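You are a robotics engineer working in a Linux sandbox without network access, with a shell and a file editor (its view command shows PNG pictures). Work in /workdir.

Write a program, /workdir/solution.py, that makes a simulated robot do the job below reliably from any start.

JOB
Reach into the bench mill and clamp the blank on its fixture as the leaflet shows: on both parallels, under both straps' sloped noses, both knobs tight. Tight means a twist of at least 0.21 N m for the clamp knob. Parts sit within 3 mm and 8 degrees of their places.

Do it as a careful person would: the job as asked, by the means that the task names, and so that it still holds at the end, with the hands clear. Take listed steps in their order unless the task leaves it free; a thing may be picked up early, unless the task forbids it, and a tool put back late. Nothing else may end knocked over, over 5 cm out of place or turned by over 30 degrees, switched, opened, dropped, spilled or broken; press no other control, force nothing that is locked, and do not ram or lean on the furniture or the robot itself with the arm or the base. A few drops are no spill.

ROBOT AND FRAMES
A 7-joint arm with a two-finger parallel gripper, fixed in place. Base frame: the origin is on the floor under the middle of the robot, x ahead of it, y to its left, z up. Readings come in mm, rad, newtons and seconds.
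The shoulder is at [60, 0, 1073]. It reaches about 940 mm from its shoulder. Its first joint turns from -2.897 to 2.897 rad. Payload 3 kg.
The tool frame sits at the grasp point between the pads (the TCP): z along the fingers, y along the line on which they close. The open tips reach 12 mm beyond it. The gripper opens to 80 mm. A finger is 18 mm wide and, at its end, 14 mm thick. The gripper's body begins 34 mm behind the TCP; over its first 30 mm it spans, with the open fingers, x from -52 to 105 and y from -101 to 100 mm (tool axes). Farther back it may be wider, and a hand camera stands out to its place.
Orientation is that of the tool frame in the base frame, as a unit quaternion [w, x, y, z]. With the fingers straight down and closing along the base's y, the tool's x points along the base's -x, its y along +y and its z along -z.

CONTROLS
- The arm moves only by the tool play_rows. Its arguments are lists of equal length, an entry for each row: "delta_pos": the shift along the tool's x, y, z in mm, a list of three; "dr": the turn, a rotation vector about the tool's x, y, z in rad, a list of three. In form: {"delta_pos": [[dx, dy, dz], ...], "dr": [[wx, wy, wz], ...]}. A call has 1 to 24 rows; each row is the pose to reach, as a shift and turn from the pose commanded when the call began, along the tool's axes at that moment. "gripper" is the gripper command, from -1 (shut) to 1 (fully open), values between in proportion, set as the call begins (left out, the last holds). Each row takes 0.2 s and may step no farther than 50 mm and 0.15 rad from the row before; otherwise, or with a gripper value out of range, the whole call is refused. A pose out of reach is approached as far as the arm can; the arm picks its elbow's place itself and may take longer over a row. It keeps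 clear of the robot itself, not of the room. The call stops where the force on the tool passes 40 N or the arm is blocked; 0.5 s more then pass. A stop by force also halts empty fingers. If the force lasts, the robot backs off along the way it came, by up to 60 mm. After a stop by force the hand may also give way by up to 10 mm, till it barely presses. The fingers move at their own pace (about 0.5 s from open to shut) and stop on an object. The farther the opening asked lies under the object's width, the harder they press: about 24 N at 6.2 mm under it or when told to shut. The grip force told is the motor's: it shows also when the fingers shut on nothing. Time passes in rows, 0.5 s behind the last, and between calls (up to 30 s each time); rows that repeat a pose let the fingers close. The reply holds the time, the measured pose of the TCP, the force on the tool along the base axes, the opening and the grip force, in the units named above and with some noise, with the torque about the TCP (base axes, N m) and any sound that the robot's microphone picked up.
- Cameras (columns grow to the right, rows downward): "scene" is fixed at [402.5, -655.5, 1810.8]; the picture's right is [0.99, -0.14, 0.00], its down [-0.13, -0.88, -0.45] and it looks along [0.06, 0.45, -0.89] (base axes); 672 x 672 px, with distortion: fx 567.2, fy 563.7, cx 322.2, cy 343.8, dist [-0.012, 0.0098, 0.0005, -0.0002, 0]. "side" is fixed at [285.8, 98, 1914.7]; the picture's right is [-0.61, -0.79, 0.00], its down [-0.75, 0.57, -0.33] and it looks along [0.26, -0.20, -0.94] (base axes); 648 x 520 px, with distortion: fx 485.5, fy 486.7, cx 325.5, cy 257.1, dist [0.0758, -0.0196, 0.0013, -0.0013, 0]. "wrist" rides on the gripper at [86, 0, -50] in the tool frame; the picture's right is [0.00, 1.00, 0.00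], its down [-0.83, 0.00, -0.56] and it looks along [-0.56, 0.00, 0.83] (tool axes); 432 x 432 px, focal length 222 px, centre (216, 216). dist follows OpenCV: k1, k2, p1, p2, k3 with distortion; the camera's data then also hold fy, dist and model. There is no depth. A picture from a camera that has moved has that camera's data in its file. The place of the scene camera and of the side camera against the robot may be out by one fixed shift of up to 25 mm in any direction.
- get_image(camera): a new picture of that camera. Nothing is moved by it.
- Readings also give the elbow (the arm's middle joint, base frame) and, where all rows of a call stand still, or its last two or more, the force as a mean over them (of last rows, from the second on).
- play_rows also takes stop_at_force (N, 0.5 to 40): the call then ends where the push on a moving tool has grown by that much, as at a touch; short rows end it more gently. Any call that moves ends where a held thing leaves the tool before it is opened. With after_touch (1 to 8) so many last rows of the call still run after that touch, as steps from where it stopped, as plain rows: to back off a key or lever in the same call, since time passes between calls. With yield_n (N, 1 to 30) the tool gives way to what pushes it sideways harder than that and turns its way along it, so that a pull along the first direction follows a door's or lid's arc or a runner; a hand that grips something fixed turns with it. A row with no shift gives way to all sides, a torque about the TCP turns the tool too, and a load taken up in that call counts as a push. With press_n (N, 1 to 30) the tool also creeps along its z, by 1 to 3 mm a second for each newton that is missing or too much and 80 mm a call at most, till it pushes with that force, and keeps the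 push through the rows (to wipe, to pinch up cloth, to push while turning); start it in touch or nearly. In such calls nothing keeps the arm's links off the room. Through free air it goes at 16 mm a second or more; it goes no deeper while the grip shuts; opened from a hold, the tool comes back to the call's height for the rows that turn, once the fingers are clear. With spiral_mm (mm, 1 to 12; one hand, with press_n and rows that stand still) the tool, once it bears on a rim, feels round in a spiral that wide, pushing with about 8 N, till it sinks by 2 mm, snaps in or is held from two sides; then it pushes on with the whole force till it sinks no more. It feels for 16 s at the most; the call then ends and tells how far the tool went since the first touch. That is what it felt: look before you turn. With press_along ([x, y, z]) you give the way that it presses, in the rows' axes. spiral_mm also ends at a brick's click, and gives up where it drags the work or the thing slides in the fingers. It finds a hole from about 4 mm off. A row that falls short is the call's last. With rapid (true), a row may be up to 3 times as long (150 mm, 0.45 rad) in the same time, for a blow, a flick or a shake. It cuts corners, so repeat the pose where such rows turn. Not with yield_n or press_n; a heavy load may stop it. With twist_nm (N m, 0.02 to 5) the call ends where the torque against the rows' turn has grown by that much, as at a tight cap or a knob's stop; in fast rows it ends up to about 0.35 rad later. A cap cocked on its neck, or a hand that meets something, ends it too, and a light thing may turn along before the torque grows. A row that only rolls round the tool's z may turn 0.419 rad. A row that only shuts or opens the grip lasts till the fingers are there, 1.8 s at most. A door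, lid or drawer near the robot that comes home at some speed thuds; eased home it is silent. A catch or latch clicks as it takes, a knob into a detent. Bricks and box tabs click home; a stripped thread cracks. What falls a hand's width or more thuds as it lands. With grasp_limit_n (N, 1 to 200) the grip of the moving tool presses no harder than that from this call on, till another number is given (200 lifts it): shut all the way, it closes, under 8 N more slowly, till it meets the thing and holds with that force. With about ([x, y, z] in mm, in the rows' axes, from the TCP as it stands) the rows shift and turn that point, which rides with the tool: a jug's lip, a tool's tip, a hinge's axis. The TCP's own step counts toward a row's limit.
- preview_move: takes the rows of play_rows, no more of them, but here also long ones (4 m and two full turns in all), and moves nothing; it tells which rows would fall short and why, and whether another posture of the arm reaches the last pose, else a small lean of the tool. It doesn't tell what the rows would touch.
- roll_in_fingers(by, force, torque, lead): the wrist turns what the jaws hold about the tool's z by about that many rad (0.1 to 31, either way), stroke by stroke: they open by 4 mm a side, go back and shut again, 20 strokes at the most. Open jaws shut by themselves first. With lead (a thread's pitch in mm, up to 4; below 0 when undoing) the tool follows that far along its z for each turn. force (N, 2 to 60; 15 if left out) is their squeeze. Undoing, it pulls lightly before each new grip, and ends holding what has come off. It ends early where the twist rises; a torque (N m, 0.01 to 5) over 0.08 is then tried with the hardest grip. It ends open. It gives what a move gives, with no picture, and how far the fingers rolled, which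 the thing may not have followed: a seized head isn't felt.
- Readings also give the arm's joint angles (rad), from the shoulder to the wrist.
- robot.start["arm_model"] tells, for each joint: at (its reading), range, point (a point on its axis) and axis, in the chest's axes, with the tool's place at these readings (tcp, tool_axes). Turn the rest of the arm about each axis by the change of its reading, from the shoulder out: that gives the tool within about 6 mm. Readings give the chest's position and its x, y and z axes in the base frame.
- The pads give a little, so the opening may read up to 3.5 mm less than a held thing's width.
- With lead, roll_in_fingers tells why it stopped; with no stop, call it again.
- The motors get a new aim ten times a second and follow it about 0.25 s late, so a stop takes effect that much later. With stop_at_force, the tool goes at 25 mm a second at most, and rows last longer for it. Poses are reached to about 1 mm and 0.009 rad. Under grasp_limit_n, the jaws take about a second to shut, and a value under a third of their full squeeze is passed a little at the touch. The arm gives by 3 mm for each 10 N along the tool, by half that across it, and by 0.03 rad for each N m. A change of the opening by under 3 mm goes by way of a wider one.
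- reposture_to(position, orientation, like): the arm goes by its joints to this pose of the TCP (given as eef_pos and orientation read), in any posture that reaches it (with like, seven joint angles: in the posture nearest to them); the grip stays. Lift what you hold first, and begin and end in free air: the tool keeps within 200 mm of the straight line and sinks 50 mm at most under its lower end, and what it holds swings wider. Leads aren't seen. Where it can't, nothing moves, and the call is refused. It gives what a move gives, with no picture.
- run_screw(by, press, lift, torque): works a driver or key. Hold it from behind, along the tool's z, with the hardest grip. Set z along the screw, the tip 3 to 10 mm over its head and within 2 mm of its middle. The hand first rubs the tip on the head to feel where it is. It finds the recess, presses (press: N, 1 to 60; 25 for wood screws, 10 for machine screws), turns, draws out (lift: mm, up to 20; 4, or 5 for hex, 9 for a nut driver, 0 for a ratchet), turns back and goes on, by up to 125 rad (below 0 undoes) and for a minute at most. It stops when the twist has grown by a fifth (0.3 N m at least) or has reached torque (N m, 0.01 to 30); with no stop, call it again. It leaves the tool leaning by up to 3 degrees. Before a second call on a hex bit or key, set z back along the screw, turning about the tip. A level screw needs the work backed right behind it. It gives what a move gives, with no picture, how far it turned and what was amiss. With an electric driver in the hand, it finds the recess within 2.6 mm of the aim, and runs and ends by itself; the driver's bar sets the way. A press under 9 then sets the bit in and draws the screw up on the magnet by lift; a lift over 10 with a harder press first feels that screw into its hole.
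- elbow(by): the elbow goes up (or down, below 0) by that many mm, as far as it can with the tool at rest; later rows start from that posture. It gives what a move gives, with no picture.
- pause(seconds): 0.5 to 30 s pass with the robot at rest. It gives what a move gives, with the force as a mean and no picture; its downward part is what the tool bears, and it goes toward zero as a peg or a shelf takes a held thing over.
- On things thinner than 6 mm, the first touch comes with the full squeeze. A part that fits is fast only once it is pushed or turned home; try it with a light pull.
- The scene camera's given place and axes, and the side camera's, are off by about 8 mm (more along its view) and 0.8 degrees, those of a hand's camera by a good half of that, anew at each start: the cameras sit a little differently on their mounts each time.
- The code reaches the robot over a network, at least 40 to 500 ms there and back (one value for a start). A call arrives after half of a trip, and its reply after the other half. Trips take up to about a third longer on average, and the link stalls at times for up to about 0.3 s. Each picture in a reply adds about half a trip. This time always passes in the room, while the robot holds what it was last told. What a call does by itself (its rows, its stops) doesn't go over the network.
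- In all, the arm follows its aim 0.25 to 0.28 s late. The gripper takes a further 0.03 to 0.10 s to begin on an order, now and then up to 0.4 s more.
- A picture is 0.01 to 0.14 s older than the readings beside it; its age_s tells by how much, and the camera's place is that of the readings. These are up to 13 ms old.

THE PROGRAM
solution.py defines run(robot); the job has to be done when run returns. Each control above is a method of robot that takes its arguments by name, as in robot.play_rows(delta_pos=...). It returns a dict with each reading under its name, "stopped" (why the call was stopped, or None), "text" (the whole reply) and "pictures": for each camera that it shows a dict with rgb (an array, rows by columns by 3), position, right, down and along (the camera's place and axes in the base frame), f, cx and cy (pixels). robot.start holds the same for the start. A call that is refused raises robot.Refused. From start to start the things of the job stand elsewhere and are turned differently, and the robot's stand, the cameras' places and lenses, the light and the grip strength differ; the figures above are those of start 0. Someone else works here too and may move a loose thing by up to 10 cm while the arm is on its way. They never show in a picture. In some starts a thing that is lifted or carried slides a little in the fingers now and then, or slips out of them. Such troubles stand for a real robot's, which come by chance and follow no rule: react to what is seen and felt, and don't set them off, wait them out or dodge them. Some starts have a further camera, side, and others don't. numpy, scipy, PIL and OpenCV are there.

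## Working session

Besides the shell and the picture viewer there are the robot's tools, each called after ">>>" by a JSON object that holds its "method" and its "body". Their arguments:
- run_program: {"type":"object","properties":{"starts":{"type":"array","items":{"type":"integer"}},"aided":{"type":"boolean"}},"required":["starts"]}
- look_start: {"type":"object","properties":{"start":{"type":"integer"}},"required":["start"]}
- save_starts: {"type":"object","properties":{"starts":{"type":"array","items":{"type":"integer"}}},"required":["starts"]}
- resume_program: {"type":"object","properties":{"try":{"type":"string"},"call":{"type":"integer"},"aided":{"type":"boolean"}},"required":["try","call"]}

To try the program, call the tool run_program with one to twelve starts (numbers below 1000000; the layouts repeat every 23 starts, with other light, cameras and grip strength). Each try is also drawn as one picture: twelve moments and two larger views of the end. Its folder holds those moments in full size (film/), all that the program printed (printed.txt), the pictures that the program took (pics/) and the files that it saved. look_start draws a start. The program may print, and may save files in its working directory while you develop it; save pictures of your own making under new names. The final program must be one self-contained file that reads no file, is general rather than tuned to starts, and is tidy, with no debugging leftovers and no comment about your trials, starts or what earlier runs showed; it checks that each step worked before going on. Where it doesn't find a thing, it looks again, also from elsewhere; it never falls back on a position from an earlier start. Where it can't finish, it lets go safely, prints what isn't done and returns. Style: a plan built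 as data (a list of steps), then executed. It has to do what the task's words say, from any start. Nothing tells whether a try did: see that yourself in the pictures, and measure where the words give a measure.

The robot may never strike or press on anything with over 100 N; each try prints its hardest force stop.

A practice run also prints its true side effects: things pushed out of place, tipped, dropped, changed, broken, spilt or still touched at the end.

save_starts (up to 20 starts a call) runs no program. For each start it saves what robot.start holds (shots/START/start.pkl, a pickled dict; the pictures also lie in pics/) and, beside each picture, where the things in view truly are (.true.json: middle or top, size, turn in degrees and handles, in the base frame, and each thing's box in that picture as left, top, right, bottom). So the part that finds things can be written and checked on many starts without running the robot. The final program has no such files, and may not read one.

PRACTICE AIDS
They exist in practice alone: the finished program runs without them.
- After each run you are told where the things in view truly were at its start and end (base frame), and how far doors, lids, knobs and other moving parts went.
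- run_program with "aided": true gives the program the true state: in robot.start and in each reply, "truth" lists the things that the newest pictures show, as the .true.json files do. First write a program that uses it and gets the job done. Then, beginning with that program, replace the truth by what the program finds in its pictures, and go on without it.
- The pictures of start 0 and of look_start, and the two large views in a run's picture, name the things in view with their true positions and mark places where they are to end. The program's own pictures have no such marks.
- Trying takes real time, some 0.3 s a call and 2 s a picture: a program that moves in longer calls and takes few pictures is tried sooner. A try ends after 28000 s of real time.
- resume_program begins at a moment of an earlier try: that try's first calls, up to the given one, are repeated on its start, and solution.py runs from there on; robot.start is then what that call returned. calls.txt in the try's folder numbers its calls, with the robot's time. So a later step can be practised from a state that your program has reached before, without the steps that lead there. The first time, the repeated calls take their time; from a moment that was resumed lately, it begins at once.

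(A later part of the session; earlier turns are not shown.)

View /workdir/view/a.png

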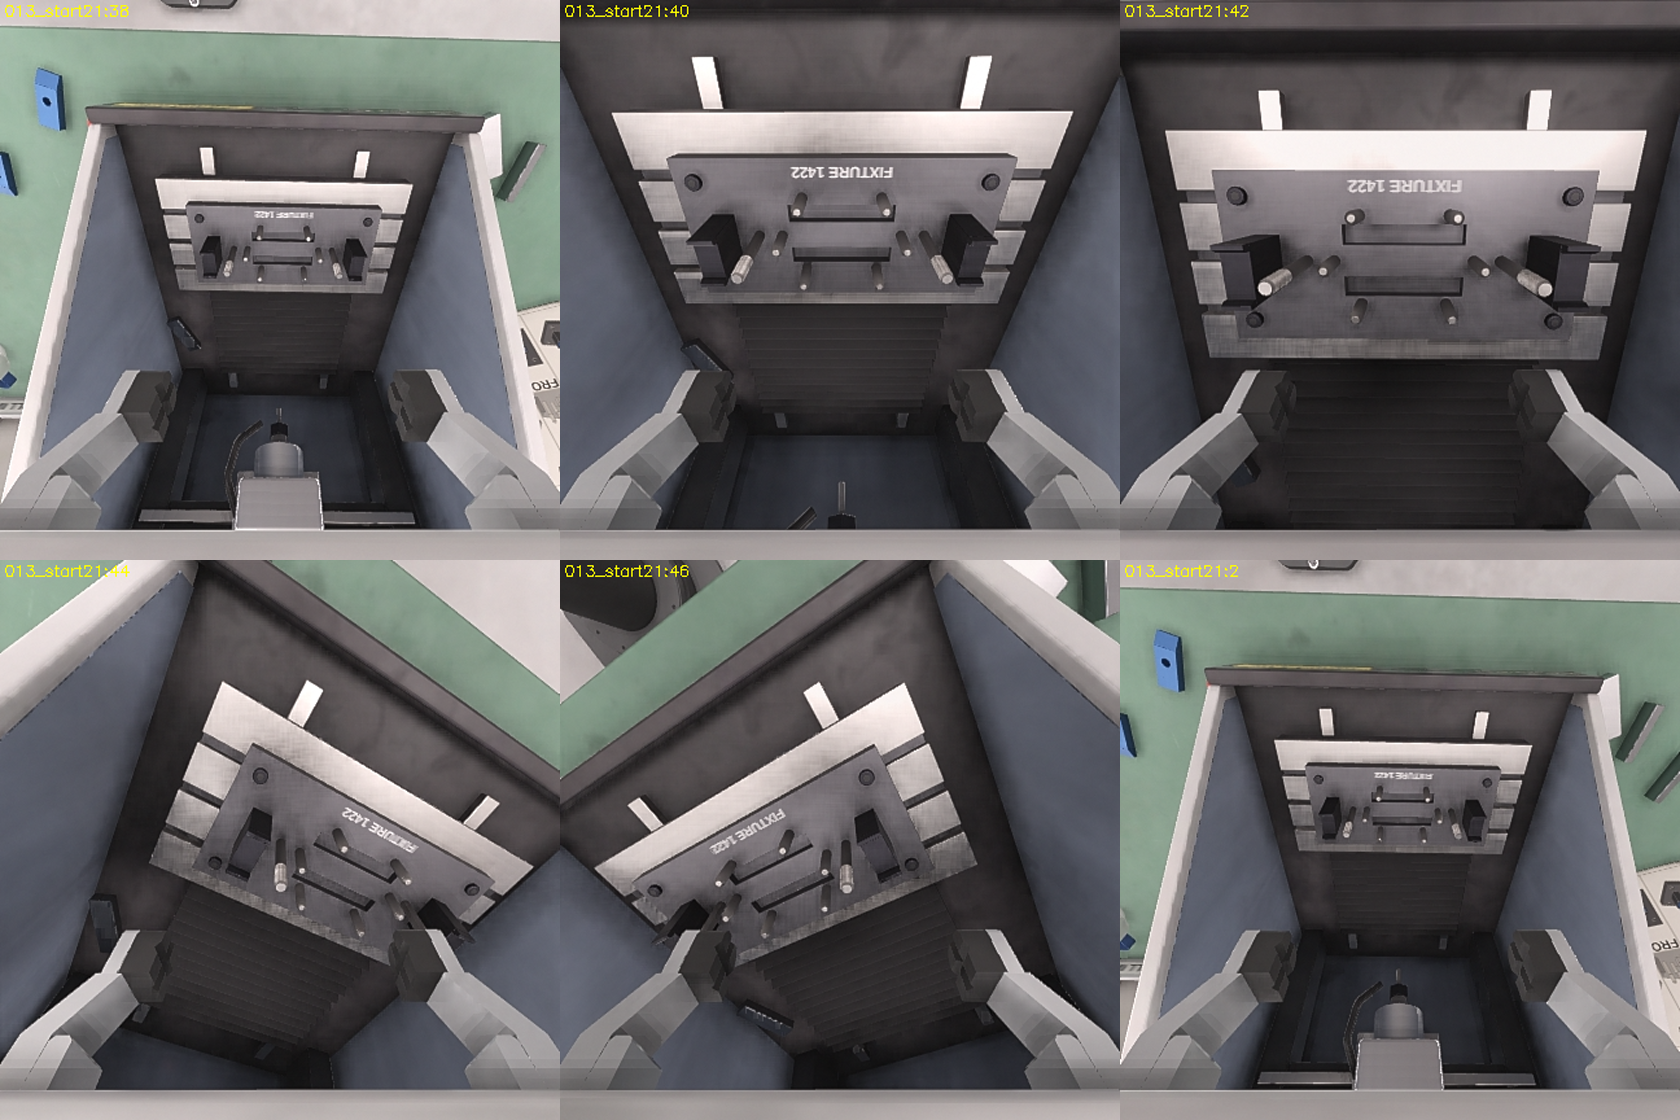

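```bash
cd /workdir && wc -l src/*.py tools/*.py && cat src/a_head.py src/e_arm.py
```

```text
   139 src/a_head.py
   114 src/b_camera.py
   168 src/c_mill.py
   206 src/d_parts.py
   178 src/e_arm.py
   275 src/f_plan.py
   129 src/g_cell.py
    94 src/h_sight.py
   186 src/i_job.py
    13 tools/aims.py
    26 tools/base.py
     6 tools/build.py
    56 tools/cal0.py
    14 tools/calls.py
    49 tools/coarse.py
    66 tools/db.py
    35 tools/ef.py
    31 tools/geo.py
    13 tools/kin.py
    40 tools/logwrap.py
    14 tools/mont.py
    12 tools/pic.py
  1489 tools/sol.py
    13 tools/t_cal.py
    27 tools/t_det.py
    19 tools/t_dist.py
     8 tools/t_k.py
    20 tools/t_map.py
    55 tools/t_p2.py
    25 tools/t_plan.py
    14 tools/t_s.py
    21 tools/t_s2.py
    26 tools/t_sim.py
    20 tools/t_turn.py
     6 tools/t_v1.py
    19 tools/t_w.py
    21 tools/x_drag.py
    18 tools/x_probe.py
     7 tools/x_survey.py
     8 tools/x_wall.py
  3680 total
"""Clamp a blank on the fixture of a bench mill: two parallels, the blank, two straps, two knobs.

Lengths are in mm, angles in rad, poses are 4 x 4 matrices. The mill's frame has its origin in the
middle of the fixture plate's top, x into the mill, y to the left and z up.
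"""
import itertools
from dataclasses import dataclass, replace

import cv2
import numpy as np
from scipy.ndimage import map_coordinates
from scipy.spatial import ConvexHull
from scipy.spatial.transform import Rotation

X, Y, Z = np.eye(3)
QUARTER = np.pi / 2

BENCH_HEIGHT = 740.0
BENCH = -100.0
STUD_Y, STUD_TOP = 62.0, 60.0
POCKET_X = 17.0


class Trouble(Exception):
    """A step did not work out."""


class Lost(Exception):
    """The held part has left the fingers."""


# ---------------------------------------------------------------------------------------------- poses

def pose(position=(0, 0, 0), turn=(0, 0, 0)):
    """The pose at a position, turned by a rotation vector; also for many at once."""
    position, turn = np.broadcast_arrays(np.asarray(position, float), np.asarray(turn, float))
    result = np.tile(np.eye(4), position.shape[:-1] + (1, 1))
    result[..., :3, :3] = Rotation.from_rotvec(turn.copy()).as_matrix()
    result[..., :3, 3] = position
    return result


def about(axis, angle):
    return pose(turn=np.multiply.outer(angle, axis))


def inverse(frame):
    return np.linalg.inv(frame)


def apply(frame, points):
    return np.asarray(points) @ frame[:3, :3].T + frame[:3, 3]


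def apply_each(frames, points):
    return points @ frames[:, :3, :3].transpose(0, 2, 1) + frames[:, None, :3, 3]


def turn_of(frame):
    return Rotation.from_matrix(frame[:3, :3]).as_rotvec()


def shifted(frame, shift):
    return pose(shift) @ frame


def apart(first, second):
    """The distance and the angle between two poses."""
    step = inverse(first) @ second
    return np.linalg.norm(step[:3, 3]), np.linalg.norm(turn_of(step))


def hand_pose(position, heading, pitch=0.0, roll=0.0):
    """Fingers down with the camera facing along heading; a pitch above 0 swings the tips that way."""
    return pose(position) @ about(Z, heading) @ about(Y, np.pi - pitch) @ about(X, roll)


def lattice(*axes):
    return np.stack(np.meshgrid(*axes, indexing="ij"), -1).reshape(-1, len(axes)).astype(float)


def unit(vectors):
    return vectors / np.maximum(np.linalg.norm(vectors, axis=-1, keepdims=True), 1e-9)


def direction(angle):
    return np.stack([np.cos(angle), np.sin(angle), np.zeros_like(angle)], -1)


def box_points(xs, ys, zs, spacing):
    """Points on the surface of a box."""
    points = lattice(*(np.linspace(*span, int(np.ceil(abs(span[1] - span[0]) / spacing)) + 1) for span in (xs, ys, zs)))
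    return points[((points == points.min(0)) | (points == points.max(0))).any(1)]


def extruded(outline, ys):
    return np.array([(x, y, z) for x, z in outline for y in ys], float)


def turned(outline, count=24):
    """The corners of a round body with this outline of radii and heights."""
    angles = np.arange(count) * 2 * np.pi / count
    return np.array([radius * direction(angle) + height * Z for radius, height in outline for angle in angles])


def solid(points):
    """A convex solid as its planes."""
    return np.unique(ConvexHull(points).equations.round(6), axis=0)


def box(xs, ys, zs):
    return solid(lattice(xs, ys, zs))


def both_sides(points):
    return [solid(np.multiply(points, (1, side, 1))) for side in (1, -1)]


def distance(points, solids):
    """A lower bound of each point's distance from the nearest solid; below 0 inside."""
    flat = np.reshape(points, (-1, 3))
    found = [np.min([(planes[:, :3] @ some.T + planes[:, 3:]).max(0) for planes in solids], 0)
             for some in np.array_split(flat, len(flat) // 8000 + 1)]
    return np.concatenate(found).reshape(np.shape(points)[:-1])


def behind(eyes, points, planes):
    """For each eye and point, whether the solid is in the way."""
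    near = planes[:, :3] @ points.T + planes[:, 3:]
    far = (eyes @ planes[:, :3].T + planes[:, 3])[:, :, None]
    crossing = near / (near - far + 1e-9)
    enters = np.where(near > 0, np.where(far > 0, 2, crossing), 0).max(1)
    return enters < np.where((near <= 0) & (far > 0), crossing, 1).min(1)


def hidden(eye, points, solids):
    return np.any([behind(eye[None], points, planes)[0] for planes in solids], 0)


# -------------------------------------------------------------------------------------------- the arm

class Chain:
    """The arm's kinematics, for many postures at once."""

    def __init__(self, start):
        model, chest = start["arm_model"], np.array(start["chest position"], float)
        self.at, self.limits = np.array(model["at"]), np.array(model["range"])
        self.points, self.axes = np.array(model["point"]) + chest, unit(np.array(model["axis"]))
        self.tool = pose(model["tcp"] + chest, Rotation.from_matrix(np.transpose(model["tool_axes"])).as_rotvec())

    def forward(self, postures):
        """The tool's poses, and a point on and the direction of each joint's axis."""
        frame, points, axes = np.tile(np.eye(4), (len(postures), 1, 1)), [], []
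        for point, axis, angle in zip(self.points, self.axes, (postures - self.at).T):
            points.append(frame[:, :3, :3] @ point + frame[:, :3, 3])
            axes.append(frame[:, :3, :3] @ axis)
            frame[:, :3, :3] = frame[:, :3, :3] @ Rotation.from_rotvec(angle[:, None] * axis).as_matrix()
            frame[:, :3, 3] = points[-1] - frame[:, :3, :3] @ point
        return frame @ self.tool, np.stack(points, 1), np.stack(axes, 1)

    def solve(self, goals, swivel=0.0):
        """Postures with the elbow up for these poses, and the room (rad) to the nearest joint limit."""
        goals = np.array(goals).reshape(-1, 4, 4)
        bearing = np.arctan2(*(goals[:, :2, 3] - self.points[0, :2]).T[::-1])
        heading = np.arctan2(-goals[:, 0, 1], goals[:, 1, 1])
        middle, free = self.limits[6].mean(), [0, 1, 3, 4, 5, 6]
        postures = np.tile([0, 0.4, swivel, 1.7, 0, 1.0, 0], (len(goals), 1))
        postures[:, 0] = bearing
        postures[:, 6] = (bearing - heading - middle + np.pi) % (2 * np.pi) - np.pi + middle
        for _ in range(18):
            tool, points, axes = self.forward(postures)
            turn = Rotation.from_matrix(goals[:, :3, :3] @ tool[:, :3, :3].transpose(0, 2, 1)).as_rotvec()
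            error = np.hstack([(goals - tool)[:, :3, 3] / 300, turn])
            if abs(error).max() < 1e-4:
                break
            rates = np.concatenate([np.cross(axes, tool[:, None, :3, 3] - points) / 300, axes], 2)[:, free]
            step = np.linalg.solve(rates @ rates.transpose(0, 2, 1) + 1e-3 * np.eye(6), rates @ error[..., None])
            postures[:, free] += np.clip(step[..., 0], -0.3, 0.3)
            postures[:, 3] = np.maximum(postures[:, 3], STRETCHED_ELBOW)
        room = np.minimum(postures - self.limits[:, 0], self.limits[:, 1] - postures).min(1)
        return postures, np.where(abs(error).max(1) < 1e-3, room, -1.0)


STRETCHED_ELBOW = 0.6
JOINT_ROOM = 0.06


HAND_BODY = np.vstack([box_points((-21, 21), (-101, 101), (-36, -36), 7),
                       box_points((-23, 23), (-102, 102), (-46, -58), 16),
                       box_points((-31, 31), (-103, 103), (-70, -105), 25),
                       box_points((-30, 30), (-100, 100), (-125, -165), 40),
                       box_points((-52, -32), (-26, 26), (-46, -104), 13),
                       apply(CAMERA_IN_TOOL, box_points((-14, 14), (-12, 12), (-24, -6), 7)),
                       np.linspace((35, 0, -85), (78, 0, -58), 6)])
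FINGER = np.vstack([box_points((-9, 9), (0, 14), (-8, 12), 5), box_points((-10, 10), (7, 26), (-36, -20), 8)])
BENCH_TOP = box((-220, 450), (-760, 760), (BENCH - 30, BENCH))
MILL_BODY = [box((-150, 400), (-210, 210), (BENCH, -50)),
             box((-150, -134), (-210, 210), (BENCH, -20)),
             box((180, 400), (-200, 200), (-60, 372)),
             solid(extruded([(185, 372), (240, 810), (400, 810), (400, 372)], (-213, 213))),
             *both_sides(extruded([(-135, -60), (-135, -20), (190, 372), (400, 372), (400, -60)], (194, 210))),
             *both_sides(extruded([(103, 240), (123, 240), (195, 565), (220, 565)], (175, 195)))]
FIXTURE_BODY = [box((-80, 80), (-150, 150), (-60, -16)),
                box((-55, 55), (-115, 115), (-20, 0)),
                *both_sides(lattice((-4, 4), (STUD_Y - 4, STUD_Y + 4), (0, STUD_TOP))),
                *both_sides(lattice((-17, 17), (78, 95), (0, 47))),
                *both_sides(lattice((-4, 4), (41, 49), (0, 28))),
                *both_sides(lattice((25, 33), (24, 32), (0, 28))),
                *both_sides(lattice((-33, -25), (24, 32), (0, 28)))]
BACK_OF_BENCH = solid(lattice((330, 600), [-210], (BENCH, 100)).tolist() + lattice((240, 600), [-760], (BENCH, 100)).tolist())
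ROOM_FOR_LEAFLET = solid(apply(mill_pose([185, 230, BENCH, 0.45]), LEAFLET_BODY * (1, 1.3, 1)))


def hand_points(opening):
    finger = FINGER + opening / 2 * Y
    return np.vstack([HAND_BODY, finger, finger * (1, -1, 1)])


def gaps(frames, points, solids, enough=10.0):
    """How far points that ride with a frame stay from the solids (up to `enough`), for each of its poses."""
    frames = np.reshape(frames, (-1, 4, 4))
    found = np.full(len(frames), float(enough))
    bounds = apply_each(frames, lattice(*zip(points.min(0), points.max(0))))
    for planes in solids:
        near = np.flatnonzero((bounds @ planes[:, :3].T + planes[:, 3]).min(1).max(1) < found)
        for some in np.array_split(near, len(near) // 8 + 1) if len(near) else ():
            local = planes @ frames[some]
            found[some] = np.minimum(found[some], (local[..., :3] @ points.T + local[..., 3:]).max(1).min(1))
    return found


def arm_gaps(chain, mill, postures, solids):
    """How far the wrist and forearm stay from the solids (mill's frame), for each posture."""
    tool, points, axes = chain.forward(postures)
    elbow, wrist, side = points[:, 3], points[:, 5], axes[:, 5]
    balls = [(tool[:, :3, 3] - back * tool[:, :3, 2], 48) for back in (135, 170, 205, 245)]
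    balls += [(wrist + share * (elbow - wrist), 58) for share in (0, 0.5, 0.7, 0.9)]
    balls += [(wrist + share * (elbow - wrist) + out * side, 52) for share, out in ((0, 80), (0.15, 75), (0.33, 55))]
    return np.min([distance(apply(inverse(mill), centre), solids) - radius for centre, radius in balls], 0)


class Arm:
    """Moves the robot to poses in the base frame and keeps its latest readings."""

    def __init__(self, robot):
        self.robot, self.chain = robot, Chain(robot.start)
        self.mount, self.aim, self.held_width = np.zeros(6), np.eye(4), 0.0
        self.note(robot.start)
        self.aim = self.tool

    def note(self, reply):
        w, *vector = reply["orientation"]
        self.tool = pose(reply["eef_pos"], Rotation.from_quat([*vector, w]).as_rotvec())
        self.reply, self.opening, self.joints = reply, reply["width"], np.array(reply["joint angles"])
        gap, angle = apart(self.aim, self.tool)
        if "lies on the row's line" in (reply["stopped"] or "") and angle < 0.02:
            self.aim = shifted(self.aim, self.tool[:3, 3] - self.aim[:3, 3])
        elif reply["stopped"] or gap > 4 or angle > 0.025:
            self.aim = self.tool
        if self.opening < self.held_width - 5:
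            raise Lost
        return reply

    def as_picture(self, camera, data):
        if camera != "wrist":
            return Picture(data)
        return Picture(data, self.tool[:3, 3], self.mount, self.opening)

    def look(self, camera="wrist"):
        return self.as_picture(camera, self.robot.get_image(camera=camera)["pictures"][camera])

    def rows(self, poses, **options):
        steps = [inverse(self.aim) @ goal for goal in poses]
        self.aim = poses[-1]
        return self.note(self.robot.play_rows(delta_pos=[step[:3, 3].tolist() for step in steps],
                                              dr=[turn_of(step).tolist() for step in steps], **options))

    def line(self, goal, pace=25.0, **options):
        """Move straight to goal by `pace` mm a row. Tells whether nothing stopped the move."""
        start, step = self.aim, inverse(self.aim) @ goal
        gap, angle = apart(start, goal)
        count = int(np.ceil(max(gap / pace, angle / 0.12, 1)))
        path = [start @ pose(share * step[:3, 3], share * turn_of(step)) for share in np.arange(1, count + 1) / count]
        path += [goal]
        for rows in np.array_split(np.array(path), (len(path) + 23) // 24):
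            if self.rows(list(rows), **options)["stopped"]:
                return False
        return True

    def feel(self, goal, pace, force=4.0):
        """Move slowly toward goal, up to a touch. Tells whether something was touched."""
        return not self.line(goal, pace, stop_at_force=force)

    def press(self, path, force, **options):
        """Follow these poses while pressing downward."""
        reply = self.rows(path, press_n=force, press_along=(-Z @ self.aim[:3, :3]).tolist(), **options)
        self.aim = self.tool
        return reply

    def swing(self, goal, posture):
        """Move by the joints to goal, in a posture like the given one."""
        *vector, w = Rotation.from_matrix(goal[:3, :3]).as_quat().tolist()
        try:
            reply = self.robot.reposture_to(position=goal[:3, 3].tolist(), orientation=[w, *vector], like=posture.tolist())
        except self.robot.Refused:
            for between in self.chain.forward(np.linspace(self.joints, posture, 5)[1:-1])[0]:
                if not self.line(between):
                    return False
            return self.line(goal)
        self.aim = goal
        return not self.note(reply)["stopped"]

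    def grip(self, opening, **options):
        self.held_width = 0.0
        self.rows([self.aim] * 3, gripper=float(np.clip(opening / 40 - 1, -1, 1)), **options)
```

```bash
cd /workdir && cat src/f_plan.py
```

```text
# ------------------------------------------------------------------------------------- choosing moves

PAD = lattice(np.linspace(-7.5, 7.5, 6), [0], np.linspace(-6.5, 10.5, 7))
SHUT_TIPS = lattice((-9, 9), (-14, 14), [12])
HOVER = 70.0
HAND_MARGIN, ARM_MARGIN = 2.0, 8.0
LETTING_GO = 3.0
SEATS = {PARALLEL: [pose((x, 0, 6), QUARTER * Z) for x in (POCKET_X, -POCKET_X)],
         BLANK: [pose((0, 0, 29), QUARTER * Z)],
         STRAP: [pose((0, side * STUD_Y, 47), -side * QUARTER * Z) for side in (1, -1)],
         KNOB: [pose((0, side * STUD_Y, 66.5)) for side in (1, -1)]}
OPEN_BENCH = lattice(range(-160, 81, 40), [side * y for y in range(280, 501, 40) for side in (1, -1)], [BENCH])


@dataclass
class Grasps:
    """Ways to hold a part or press on it: the tool's poses in the part's frame, and what goes with each."""
    holds: np.ndarray
    widths: np.ndarray
    openings: np.ndarray
    pads: np.ndarray
    costs: np.ndarray

    def __len__(self):
        return len(self.costs)

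    def __getitem__(self, which):
        return Grasps(*(column[which] for column in vars(self).values()))

    def by_cost(self):
        return self[np.argsort(self.costs, kind="stable")[:np.isfinite(self.costs).sum()]]


@dataclass
class Move:
    """The next thing to do with a part: "seat" it, or "carry" or "drag" it to a handier place."""
    way: str
    part: Part
    grasp: Grasps
    goal: np.ndarray
    cost: float


def length_heading(frames):
    """The heading of a part's length; for a knob on its side, of its axis."""
    lengthwise = np.where(abs(frames[..., 2:3, 0]) < 0.7, frames[..., :2, 0], frames[..., :2, 2])
    return np.arctan2(lengthwise[..., 1], lengthwise[..., 0])


def heading_of(tools):
    """The hand's heading, counted so that the last joint's stop lies where the count wraps."""
    return (np.arctan2(-tools[..., 0, 1], tools[..., 1, 1]) + 2.3) % (2 * np.pi)


def grasps_on(part, pitches=np.arange(-9, 7) * 0.125, offsets=(0, 5, 10, 16, 24, 31), rises=(-9, -6, -3, 0, 3, 5)):
    """The ways to close the pads on two sides of a part, the plainest first."""
    kind, axes = part.kind, part.frame[:3, :3].T
    across = np.vstack([axes, -axes])
    if kind is KNOB:
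        level = unit(np.cross(axes[2], Z + 0.01 * X))
        across = Rotation.from_rotvec(np.outer(np.arange(24) * np.pi / 12, axes[2])).apply(level)
        offsets = [0] if part.upright else (0, 3, 6, 10)
    across = across[abs(across[:, 2]) < 0.6]
    ahead = unit(np.cross(across, Z))
    sides = pose(np.tile(part.centre, (len(across), 1)))
    sides[:, :3, :3] = np.stack([ahead, across, np.cross(ahead, across)], 2)
    spans = apply_each(inverse(sides) @ part.frame, kind.corners)
    side, pitch, offset, rise = lattice(range(len(sides)), pitches, np.union1d(offsets, np.negative(offsets)), rises).T
    side = side.astype(int)
    holds = inverse(part.frame) @ sides[side] @ hand_pose(np.c_[offset, 0 * rise, spans[side, :, 2].max(1) + rise], 0, pitch)
    widths = np.ptp(spans[..., 1], axis=1).round()[side]
    sunk = (widths / 2 - 1.5)[:, None, None] * holds[:, None, :3, 1]
    pads = np.min([(distance(apply_each(holds, PAD) + way * sunk, kind.solids[:1]) < 0).mean(1) for way in (1, -1)], 0)
    costs = 10 * abs(pitch) + 10 * abs(across[side, 2]) + 0.25 * abs(offset) + 12 * (0.7 - pads).clip(0) + 5.0 * (widths > 55)
    usable = np.flatnonzero((widths < 77) & (pads > 0.09))
    usable = usable[gaps(holds[usable], HAND_BODY, kind.solids[:1], 3) > 2]
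    both = np.r_[usable, usable[widths[usable] < 70]]
    narrow = np.arange(len(both)) >= len(usable)
    openings = np.minimum(widths[both] + np.where(narrow, 5, 14), 80)
    return Grasps(holds[both], widths[both], openings, pads[both], costs[both] + 2.0 * narrow).by_cost()


def setting_down(kind, grasps):
    """For each grasp the best way to put the part on a level: a cost, the quarter turns that it will
    still lack to be upright, and its pose over the origin, along x, as it is let go."""
    pitch, roll = np.vstack([lattice(np.arange(-18, 13) * 0.0625, [0]), lattice([0], (-0.55, 0.55))]).T
    tools = hand_pose((0, 0, 0), 0, pitch, roll)[:, None]
    frames = tools @ inverse(grasps.holds)
    upward = frames[..., 2, :3]
    tilt = np.arccos(np.clip(abs(upward[..., 2]) if kind.colour == "steel" else upward[..., 2], -1, 1))
    lacking = np.where(tilt < kind.settles, 0, np.round(tilt / QUARTER))
    lean = np.maximum(abs(tilt - lacking * QUARTER), 0 if kind is KNOB else abs(upward[..., 0]))
    lowest = (upward @ kind.corners.T).min(-1)
    drop = (lowest + frames[..., 2, 3] - (tools[..., 2, :3] @ hand_points(0).T).min(-1) + 2).clip(0)
    costs = 100 * lacking + 20 * lean + 2 * drop + (3 * abs(pitch) + 30 * abs(roll))[:, None]
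    costs[(lean > kind.settles) | (drop > 8)] = np.inf
    best = costs.argmin(0), np.arange(len(grasps))
    frames = frames[best]
    frames[:, :3, 3] = np.outer((drop - lowest)[best], Z)
    return costs[best], lacking[best], about(Z, -length_heading(frames)) @ frames


def next_grasps(kind, rest):
    """A few grasps that take a part on from a way of lying: to its seat, or else toward upright."""
    part = Part(kind, shifted(rest, -apply(rest, kind.corners)[:, 2].min() * Z))
    if part.upright:
        grasps = grasps_on(part, [0] if kind is KNOB else [0, 0.25, -0.25], [0], [0])
        return grasps[(grasps.widths < 55) & (grasps.openings > grasps.widths + 9)][::4 if kind is KNOB else 1]
    grasps = grasps_on(part)
    grasps = grasps[((part.frame[2] @ grasps.holds)[:, 3:] + (part.frame[2, :3] @ grasps.holds[:, :3, :3]) @ hand_points(0).T).min(1) > 2]
    grasps = replace(grasps, costs=grasps.costs + setting_down(kind, grasps)[0]).by_cost()[:6]
    return replace(grasps, costs=grasps.costs - grasps.costs[:1])


def presses_on(part):
    """The ways to set the shut fingertips on a lying part's top, the plainest first."""
    length, corners = length_heading(part.frame), apply(part.frame, part.kind.corners) - part.centre
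    spots = apply(about(Z, length), lattice((0, 12, -12, 24, -24, 32, -32), (0, 16, -16), [corners[:, 2].max()]))
    around = (part.centre + spots - 0.5 * Z)[:, None] + 5 * direction(length + np.arange(4) * QUARTER)
    spots = spots[(distance(apply(inverse(part.frame), around), part.kind.solids[:1]).max(1) < 0) | ~spots[:, :2].any(1)]
    heading, pitch, roll = lattice(np.arange(24) * np.pi / 12, np.arange(-6, 5) * 0.19, (0, 0.2, -0.2, 0.4, -0.4)).T
    tools = hand_pose((0, 0, 0), heading, pitch, roll)
    tips = apply_each(tools, SHUT_TIPS)
    lowest = tips[..., 2:] < tips[..., 2:].min(1, keepdims=True) + 0.1
    touch = (tips * lowest).sum(1) / lowest.sum(1)
    holds = np.concatenate([inverse(part.frame) @ pose(part.centre + spot - touch) @ tools for spot in spots])
    costs = np.add.outer(0.15 * np.linalg.norm(spots[:, :2], axis=1), 6 * abs(pitch) + 20 * abs(roll)).ravel()
    return Grasps(holds, *np.zeros((3, len(costs))), costs).by_cost()


def backed_off(tools, length=HOVER):
    """The tool's poses drawn back, halfway between straight up and against the fingers' direction."""
    return pose(length * unit(Z - tools[..., :3, 2])) @ tools


def raised(tools, length=HOVER):
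    return pose(length * Z) @ tools


class Planner:
    """Finds moves, in the mill's frame, that the arm can make without touching anything."""

    def __init__(self, chain, mill):
        self.chain, self.mill = chain, mill
        self.leaflet = ROOM_FOR_LEAFLET

    @property
    def furniture(self):
        return MILL_BODY + FIXTURE_BODY + [BACK_OF_BENCH, self.leaflet]

    def arm_room(self, tools):
        """The gap between the arm and the furniture; below 0 also where a pose is out of reach."""
        if not len(tools):
            return np.empty(0)
        postures, room = self.chain.solve(self.mill @ tools)
        return np.where(room > JOINT_ROOM, arm_gaps(self.chain, self.mill, postures, self.furniture + [BENCH_TOP]), -99)

    def tightness(self, tools, openings, others, away=backed_off, slack=0.0):
        """A cost for coming to and leaving each pose with little room; infinite where it can't be done."""
        hand, arm = np.full((2, len(tools)), 60.0)
        openings = np.broadcast_to(openings, len(tools))
        for length in (0, HOVER, 25):
            for opening in np.unique(openings):
                some = (openings == opening) & (hand >= HAND_MARGIN) & (arm >= ARM_MARGIN)
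                poses, points = away(tools[some], length), hand_points(opening)
                above_bench = (poses[:, 2, :3] @ points.T).min(1) + poses[:, 2, 3] - BENCH
                room = np.minimum(gaps(poses, points, self.furniture + others, 6) + slack, 3 * (above_bench + slack) - 3.5)
                hand[some] = np.minimum(hand[some], room)
            some = (hand >= HAND_MARGIN) & (arm >= ARM_MARGIN) & (length != 25)
            arm[some] = np.minimum(arm[some], self.arm_room(away(tools[some], length)) + 2 * slack)
        return np.where((hand >= HAND_MARGIN) & (arm >= ARM_MARGIN), (6 - hand).clip(0) + 0.2 * (25 - arm).clip(0), np.inf)

    def possible(self, grasps, frame, others, enough):
        """The best of the grasps that can be taken with the part at this pose, with their tightness."""
        costs = np.full(len(grasps), np.inf)
        for start in range(0, len(grasps), 200):
            some = grasps[start:start + 200]
            costs[start:start + 200] = some.costs + self.tightness(frame @ some.holds, some.openings, others)
            if (costs < some.costs[-1] + 4).sum() >= enough:
                break
        return replace(grasps, costs=costs).by_cost()[:enough]

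    def costs_at(self, frames, grasps, others, away=backed_off):
        """A table of what each grasp costs with the part at each pose."""
        tools = (frames[:, None] @ grasps.holds).reshape(-1, 4, 4)
        costs = self.tightness(tools, np.tile(grasps.openings, len(frames)), others, away)
        return costs.reshape(len(frames), len(grasps)) + grasps.costs

    def seating(self, part, grasps, seats, others):
        """For each grasp the cost of seating the part with it, and the part's pose in the handiest seat."""
        frames = np.array([seat @ twin for seat in seats for twin in part.kind.twins])
        turns = heading_of(frames[:, None] @ grasps.holds) - heading_of(part.frame @ grasps.holds)
        letting_go = replace(grasps, openings=np.minimum(grasps.widths + 2 * LETTING_GO, 80))
        costs = self.costs_at(frames, letting_go, others, raised) + abs(turns)
        costs += np.repeat(3.0 * np.arange(len(seats)), len(part.kind.twins))[:, None]
        return costs.min(0), frames[costs.argmin(0)]

    def seat_moves(self, part, seats, others):
        """Take the part where it lies and put it in one of the seats."""
        if not part.upright or part.centre[2] > BENCH + 30:
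            return []
        grasps = grasps_on(part, [0]) if part.kind is KNOB else grasps_on(part, np.arange(-6, 7) * 0.125, (0, 5, 10, 16))
        grasps = self.possible(grasps[grasps.pads > 0.3], part.frame, others, 4 if part.kind is KNOB else 40)
        costs, goals = self.seating(part, grasps, seats, others)
        return [Move("seat", part, grasps[index], goals[index], costs[index])
                for index in np.argsort(costs)[:3] if np.isfinite(costs[index])]

    def free(self, kind, frames, others, margin):
        """Whether the part would lie on the bench with this margin all round, at each pose."""
        on_bench = distance(apply_each(frames, kind.corners) * (1, 1, 0) + (BENCH - 15) * Z, [BENCH_TOP]).max(1) < -min(margin, 12)
        return on_bench & (gaps(frames, kind.points, self.furniture + others, margin + 1) >= margin)

    def carry_moves(self, part, others):
        """Take the part any way it can be taken, and set it down more upright or in a handier place."""
        kind, grasps = part.kind, grasps_on(part)
        grasps = replace(grasps, costs=grasps.costs + setting_down(kind, grasps)[0]).by_cost()
        grasps = self.possible(grasps, part.frame, others, 12)
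        if not len(grasps):
            return []
        _, lacking, poses = setting_down(kind, grasps)
        rest = kind.rests[0] if lacking[0] == 0 else kind.rests[-1] if lacking[0] == 2 else kind.rests[1]
        if kind is STRAP and lacking[0] == 1 and poses[0, 2, 1] < 0:
            rest = kind.rests[2]
        following = next_grasps(kind, rest)
        spots = OPEN_BENCH[np.argsort(np.linalg.norm(OPEN_BENCH - part.centre, axis=1))]
        for some in np.array_split(spots, 6):
            places = (pose(some)[:, None] @ about(Z, np.arange(12) * np.pi / 6)).reshape(-1, 4, 4)
            places = places[self.free(kind, places @ rest, others, 25)]
            costs = 0.02 * np.linalg.norm(places[:, :3, 3] - part.centre, axis=1) + 0.03 * (-100 - places[:, 0, 3]).clip(0)
            costs += 2 * self.costs_at(places @ rest, following, others).min(1, initial=np.inf)
            best = np.argsort(costs)[:min(np.isfinite(costs).sum(), 40)]
            putting = replace(grasps, holds=poses @ grasps.holds)
            table = self.costs_at(places[best], putting, others) + costs[best, None]
            table += abs(heading_of(places[best, None] @ putting.holds) - heading_of(part.frame @ grasps.holds))
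            if np.isfinite(table).any():
                return [Move("carry", part, grasps[index], places[best[table[:, index].argmin()]] @ poses[index], table[:, index].min())
                        for index in np.argsort(table.min(0))[:3] if np.isfinite(table[:, index]).any()]
        return []

    def drag_moves(self, part, others):
        """Slide the part over the bench, under the fingertips, to where it can be taken or toward there."""
        presses = self.possible(presses_on(part), part.frame, others, 30)
        ways, lengths = direction(length_heading(part.frame) + np.arange(24) * np.pi / 12), np.arange(1, 15) * 20.0
        if part.kind is KNOB or abs(part.centre[1]) < 260:
            ways = np.vstack([ways, Y, -Y])
        lie, start_gap = direction(length_heading(part.frame)), gaps(part.frame, part.kind.points, self.furniture + others, 8)[0]
        tipping = np.linalg.norm(np.cross(ways, lie), axis=1) ** 2 * (10 if part.kind is PARALLEL and part.upright else 0)
        trial = next_grasps(part.kind, part.frame)
        costs, moves = np.tile(presses.costs, (len(ways), 1)) + tipping[:, None], []
        for length in lengths:
            goals = pose(length * ways) @ part.frame
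            going = np.isfinite(costs).any(1) & self.free(part.kind, goals, others, min(start_gap - 1, 7))
            going &= self.free(part.kind, pose(-10 * ways) @ goals, others, min(start_gap - 1, 7))
            costs[~going] = np.inf
            if not going.any() or (moves and min(move.cost for move in moves) < 40 + 0.06 * length + presses.costs[0]):
                break
            costs[going] = np.maximum(costs[going], self.costs_at(goals[going], presses, others) + tipping[going, None])
            going = np.flatnonzero(np.isfinite(costs).any(1))
            after = self.costs_at(goals[going], trial, others).min(1, initial=np.inf)
            remote = np.linalg.norm(abs(goals[going, :2, 3] + 110 * X[:2]) - (0, 350), axis=1)
            for way, rest in zip(going, np.minimum(after, 30 + 0.3 * remote)):
                moves.append(Move("drag", part, presses[costs[way].argmin()], goals[way], 40 + 0.06 * length + costs[way].min() + rest))
        return sorted(moves, key=lambda move: move.cost)[:6]

    def moves(self, wanted, seats, parts):
        """The moves that bring one of the wanted parts nearer to a seat, the most promising first."""
        def others(part):
            return [other.solid() for other in parts if other is not part]

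        for find in (lambda part: self.seat_moves(part, seats, others(part)),
                     lambda part: self.carry_moves(part, others(part)),
                     lambda part: self.drag_moves(part, others(part))):
            yield from sorted((move for part in wanted for move in find(part)), key=lambda move: move.cost)
```

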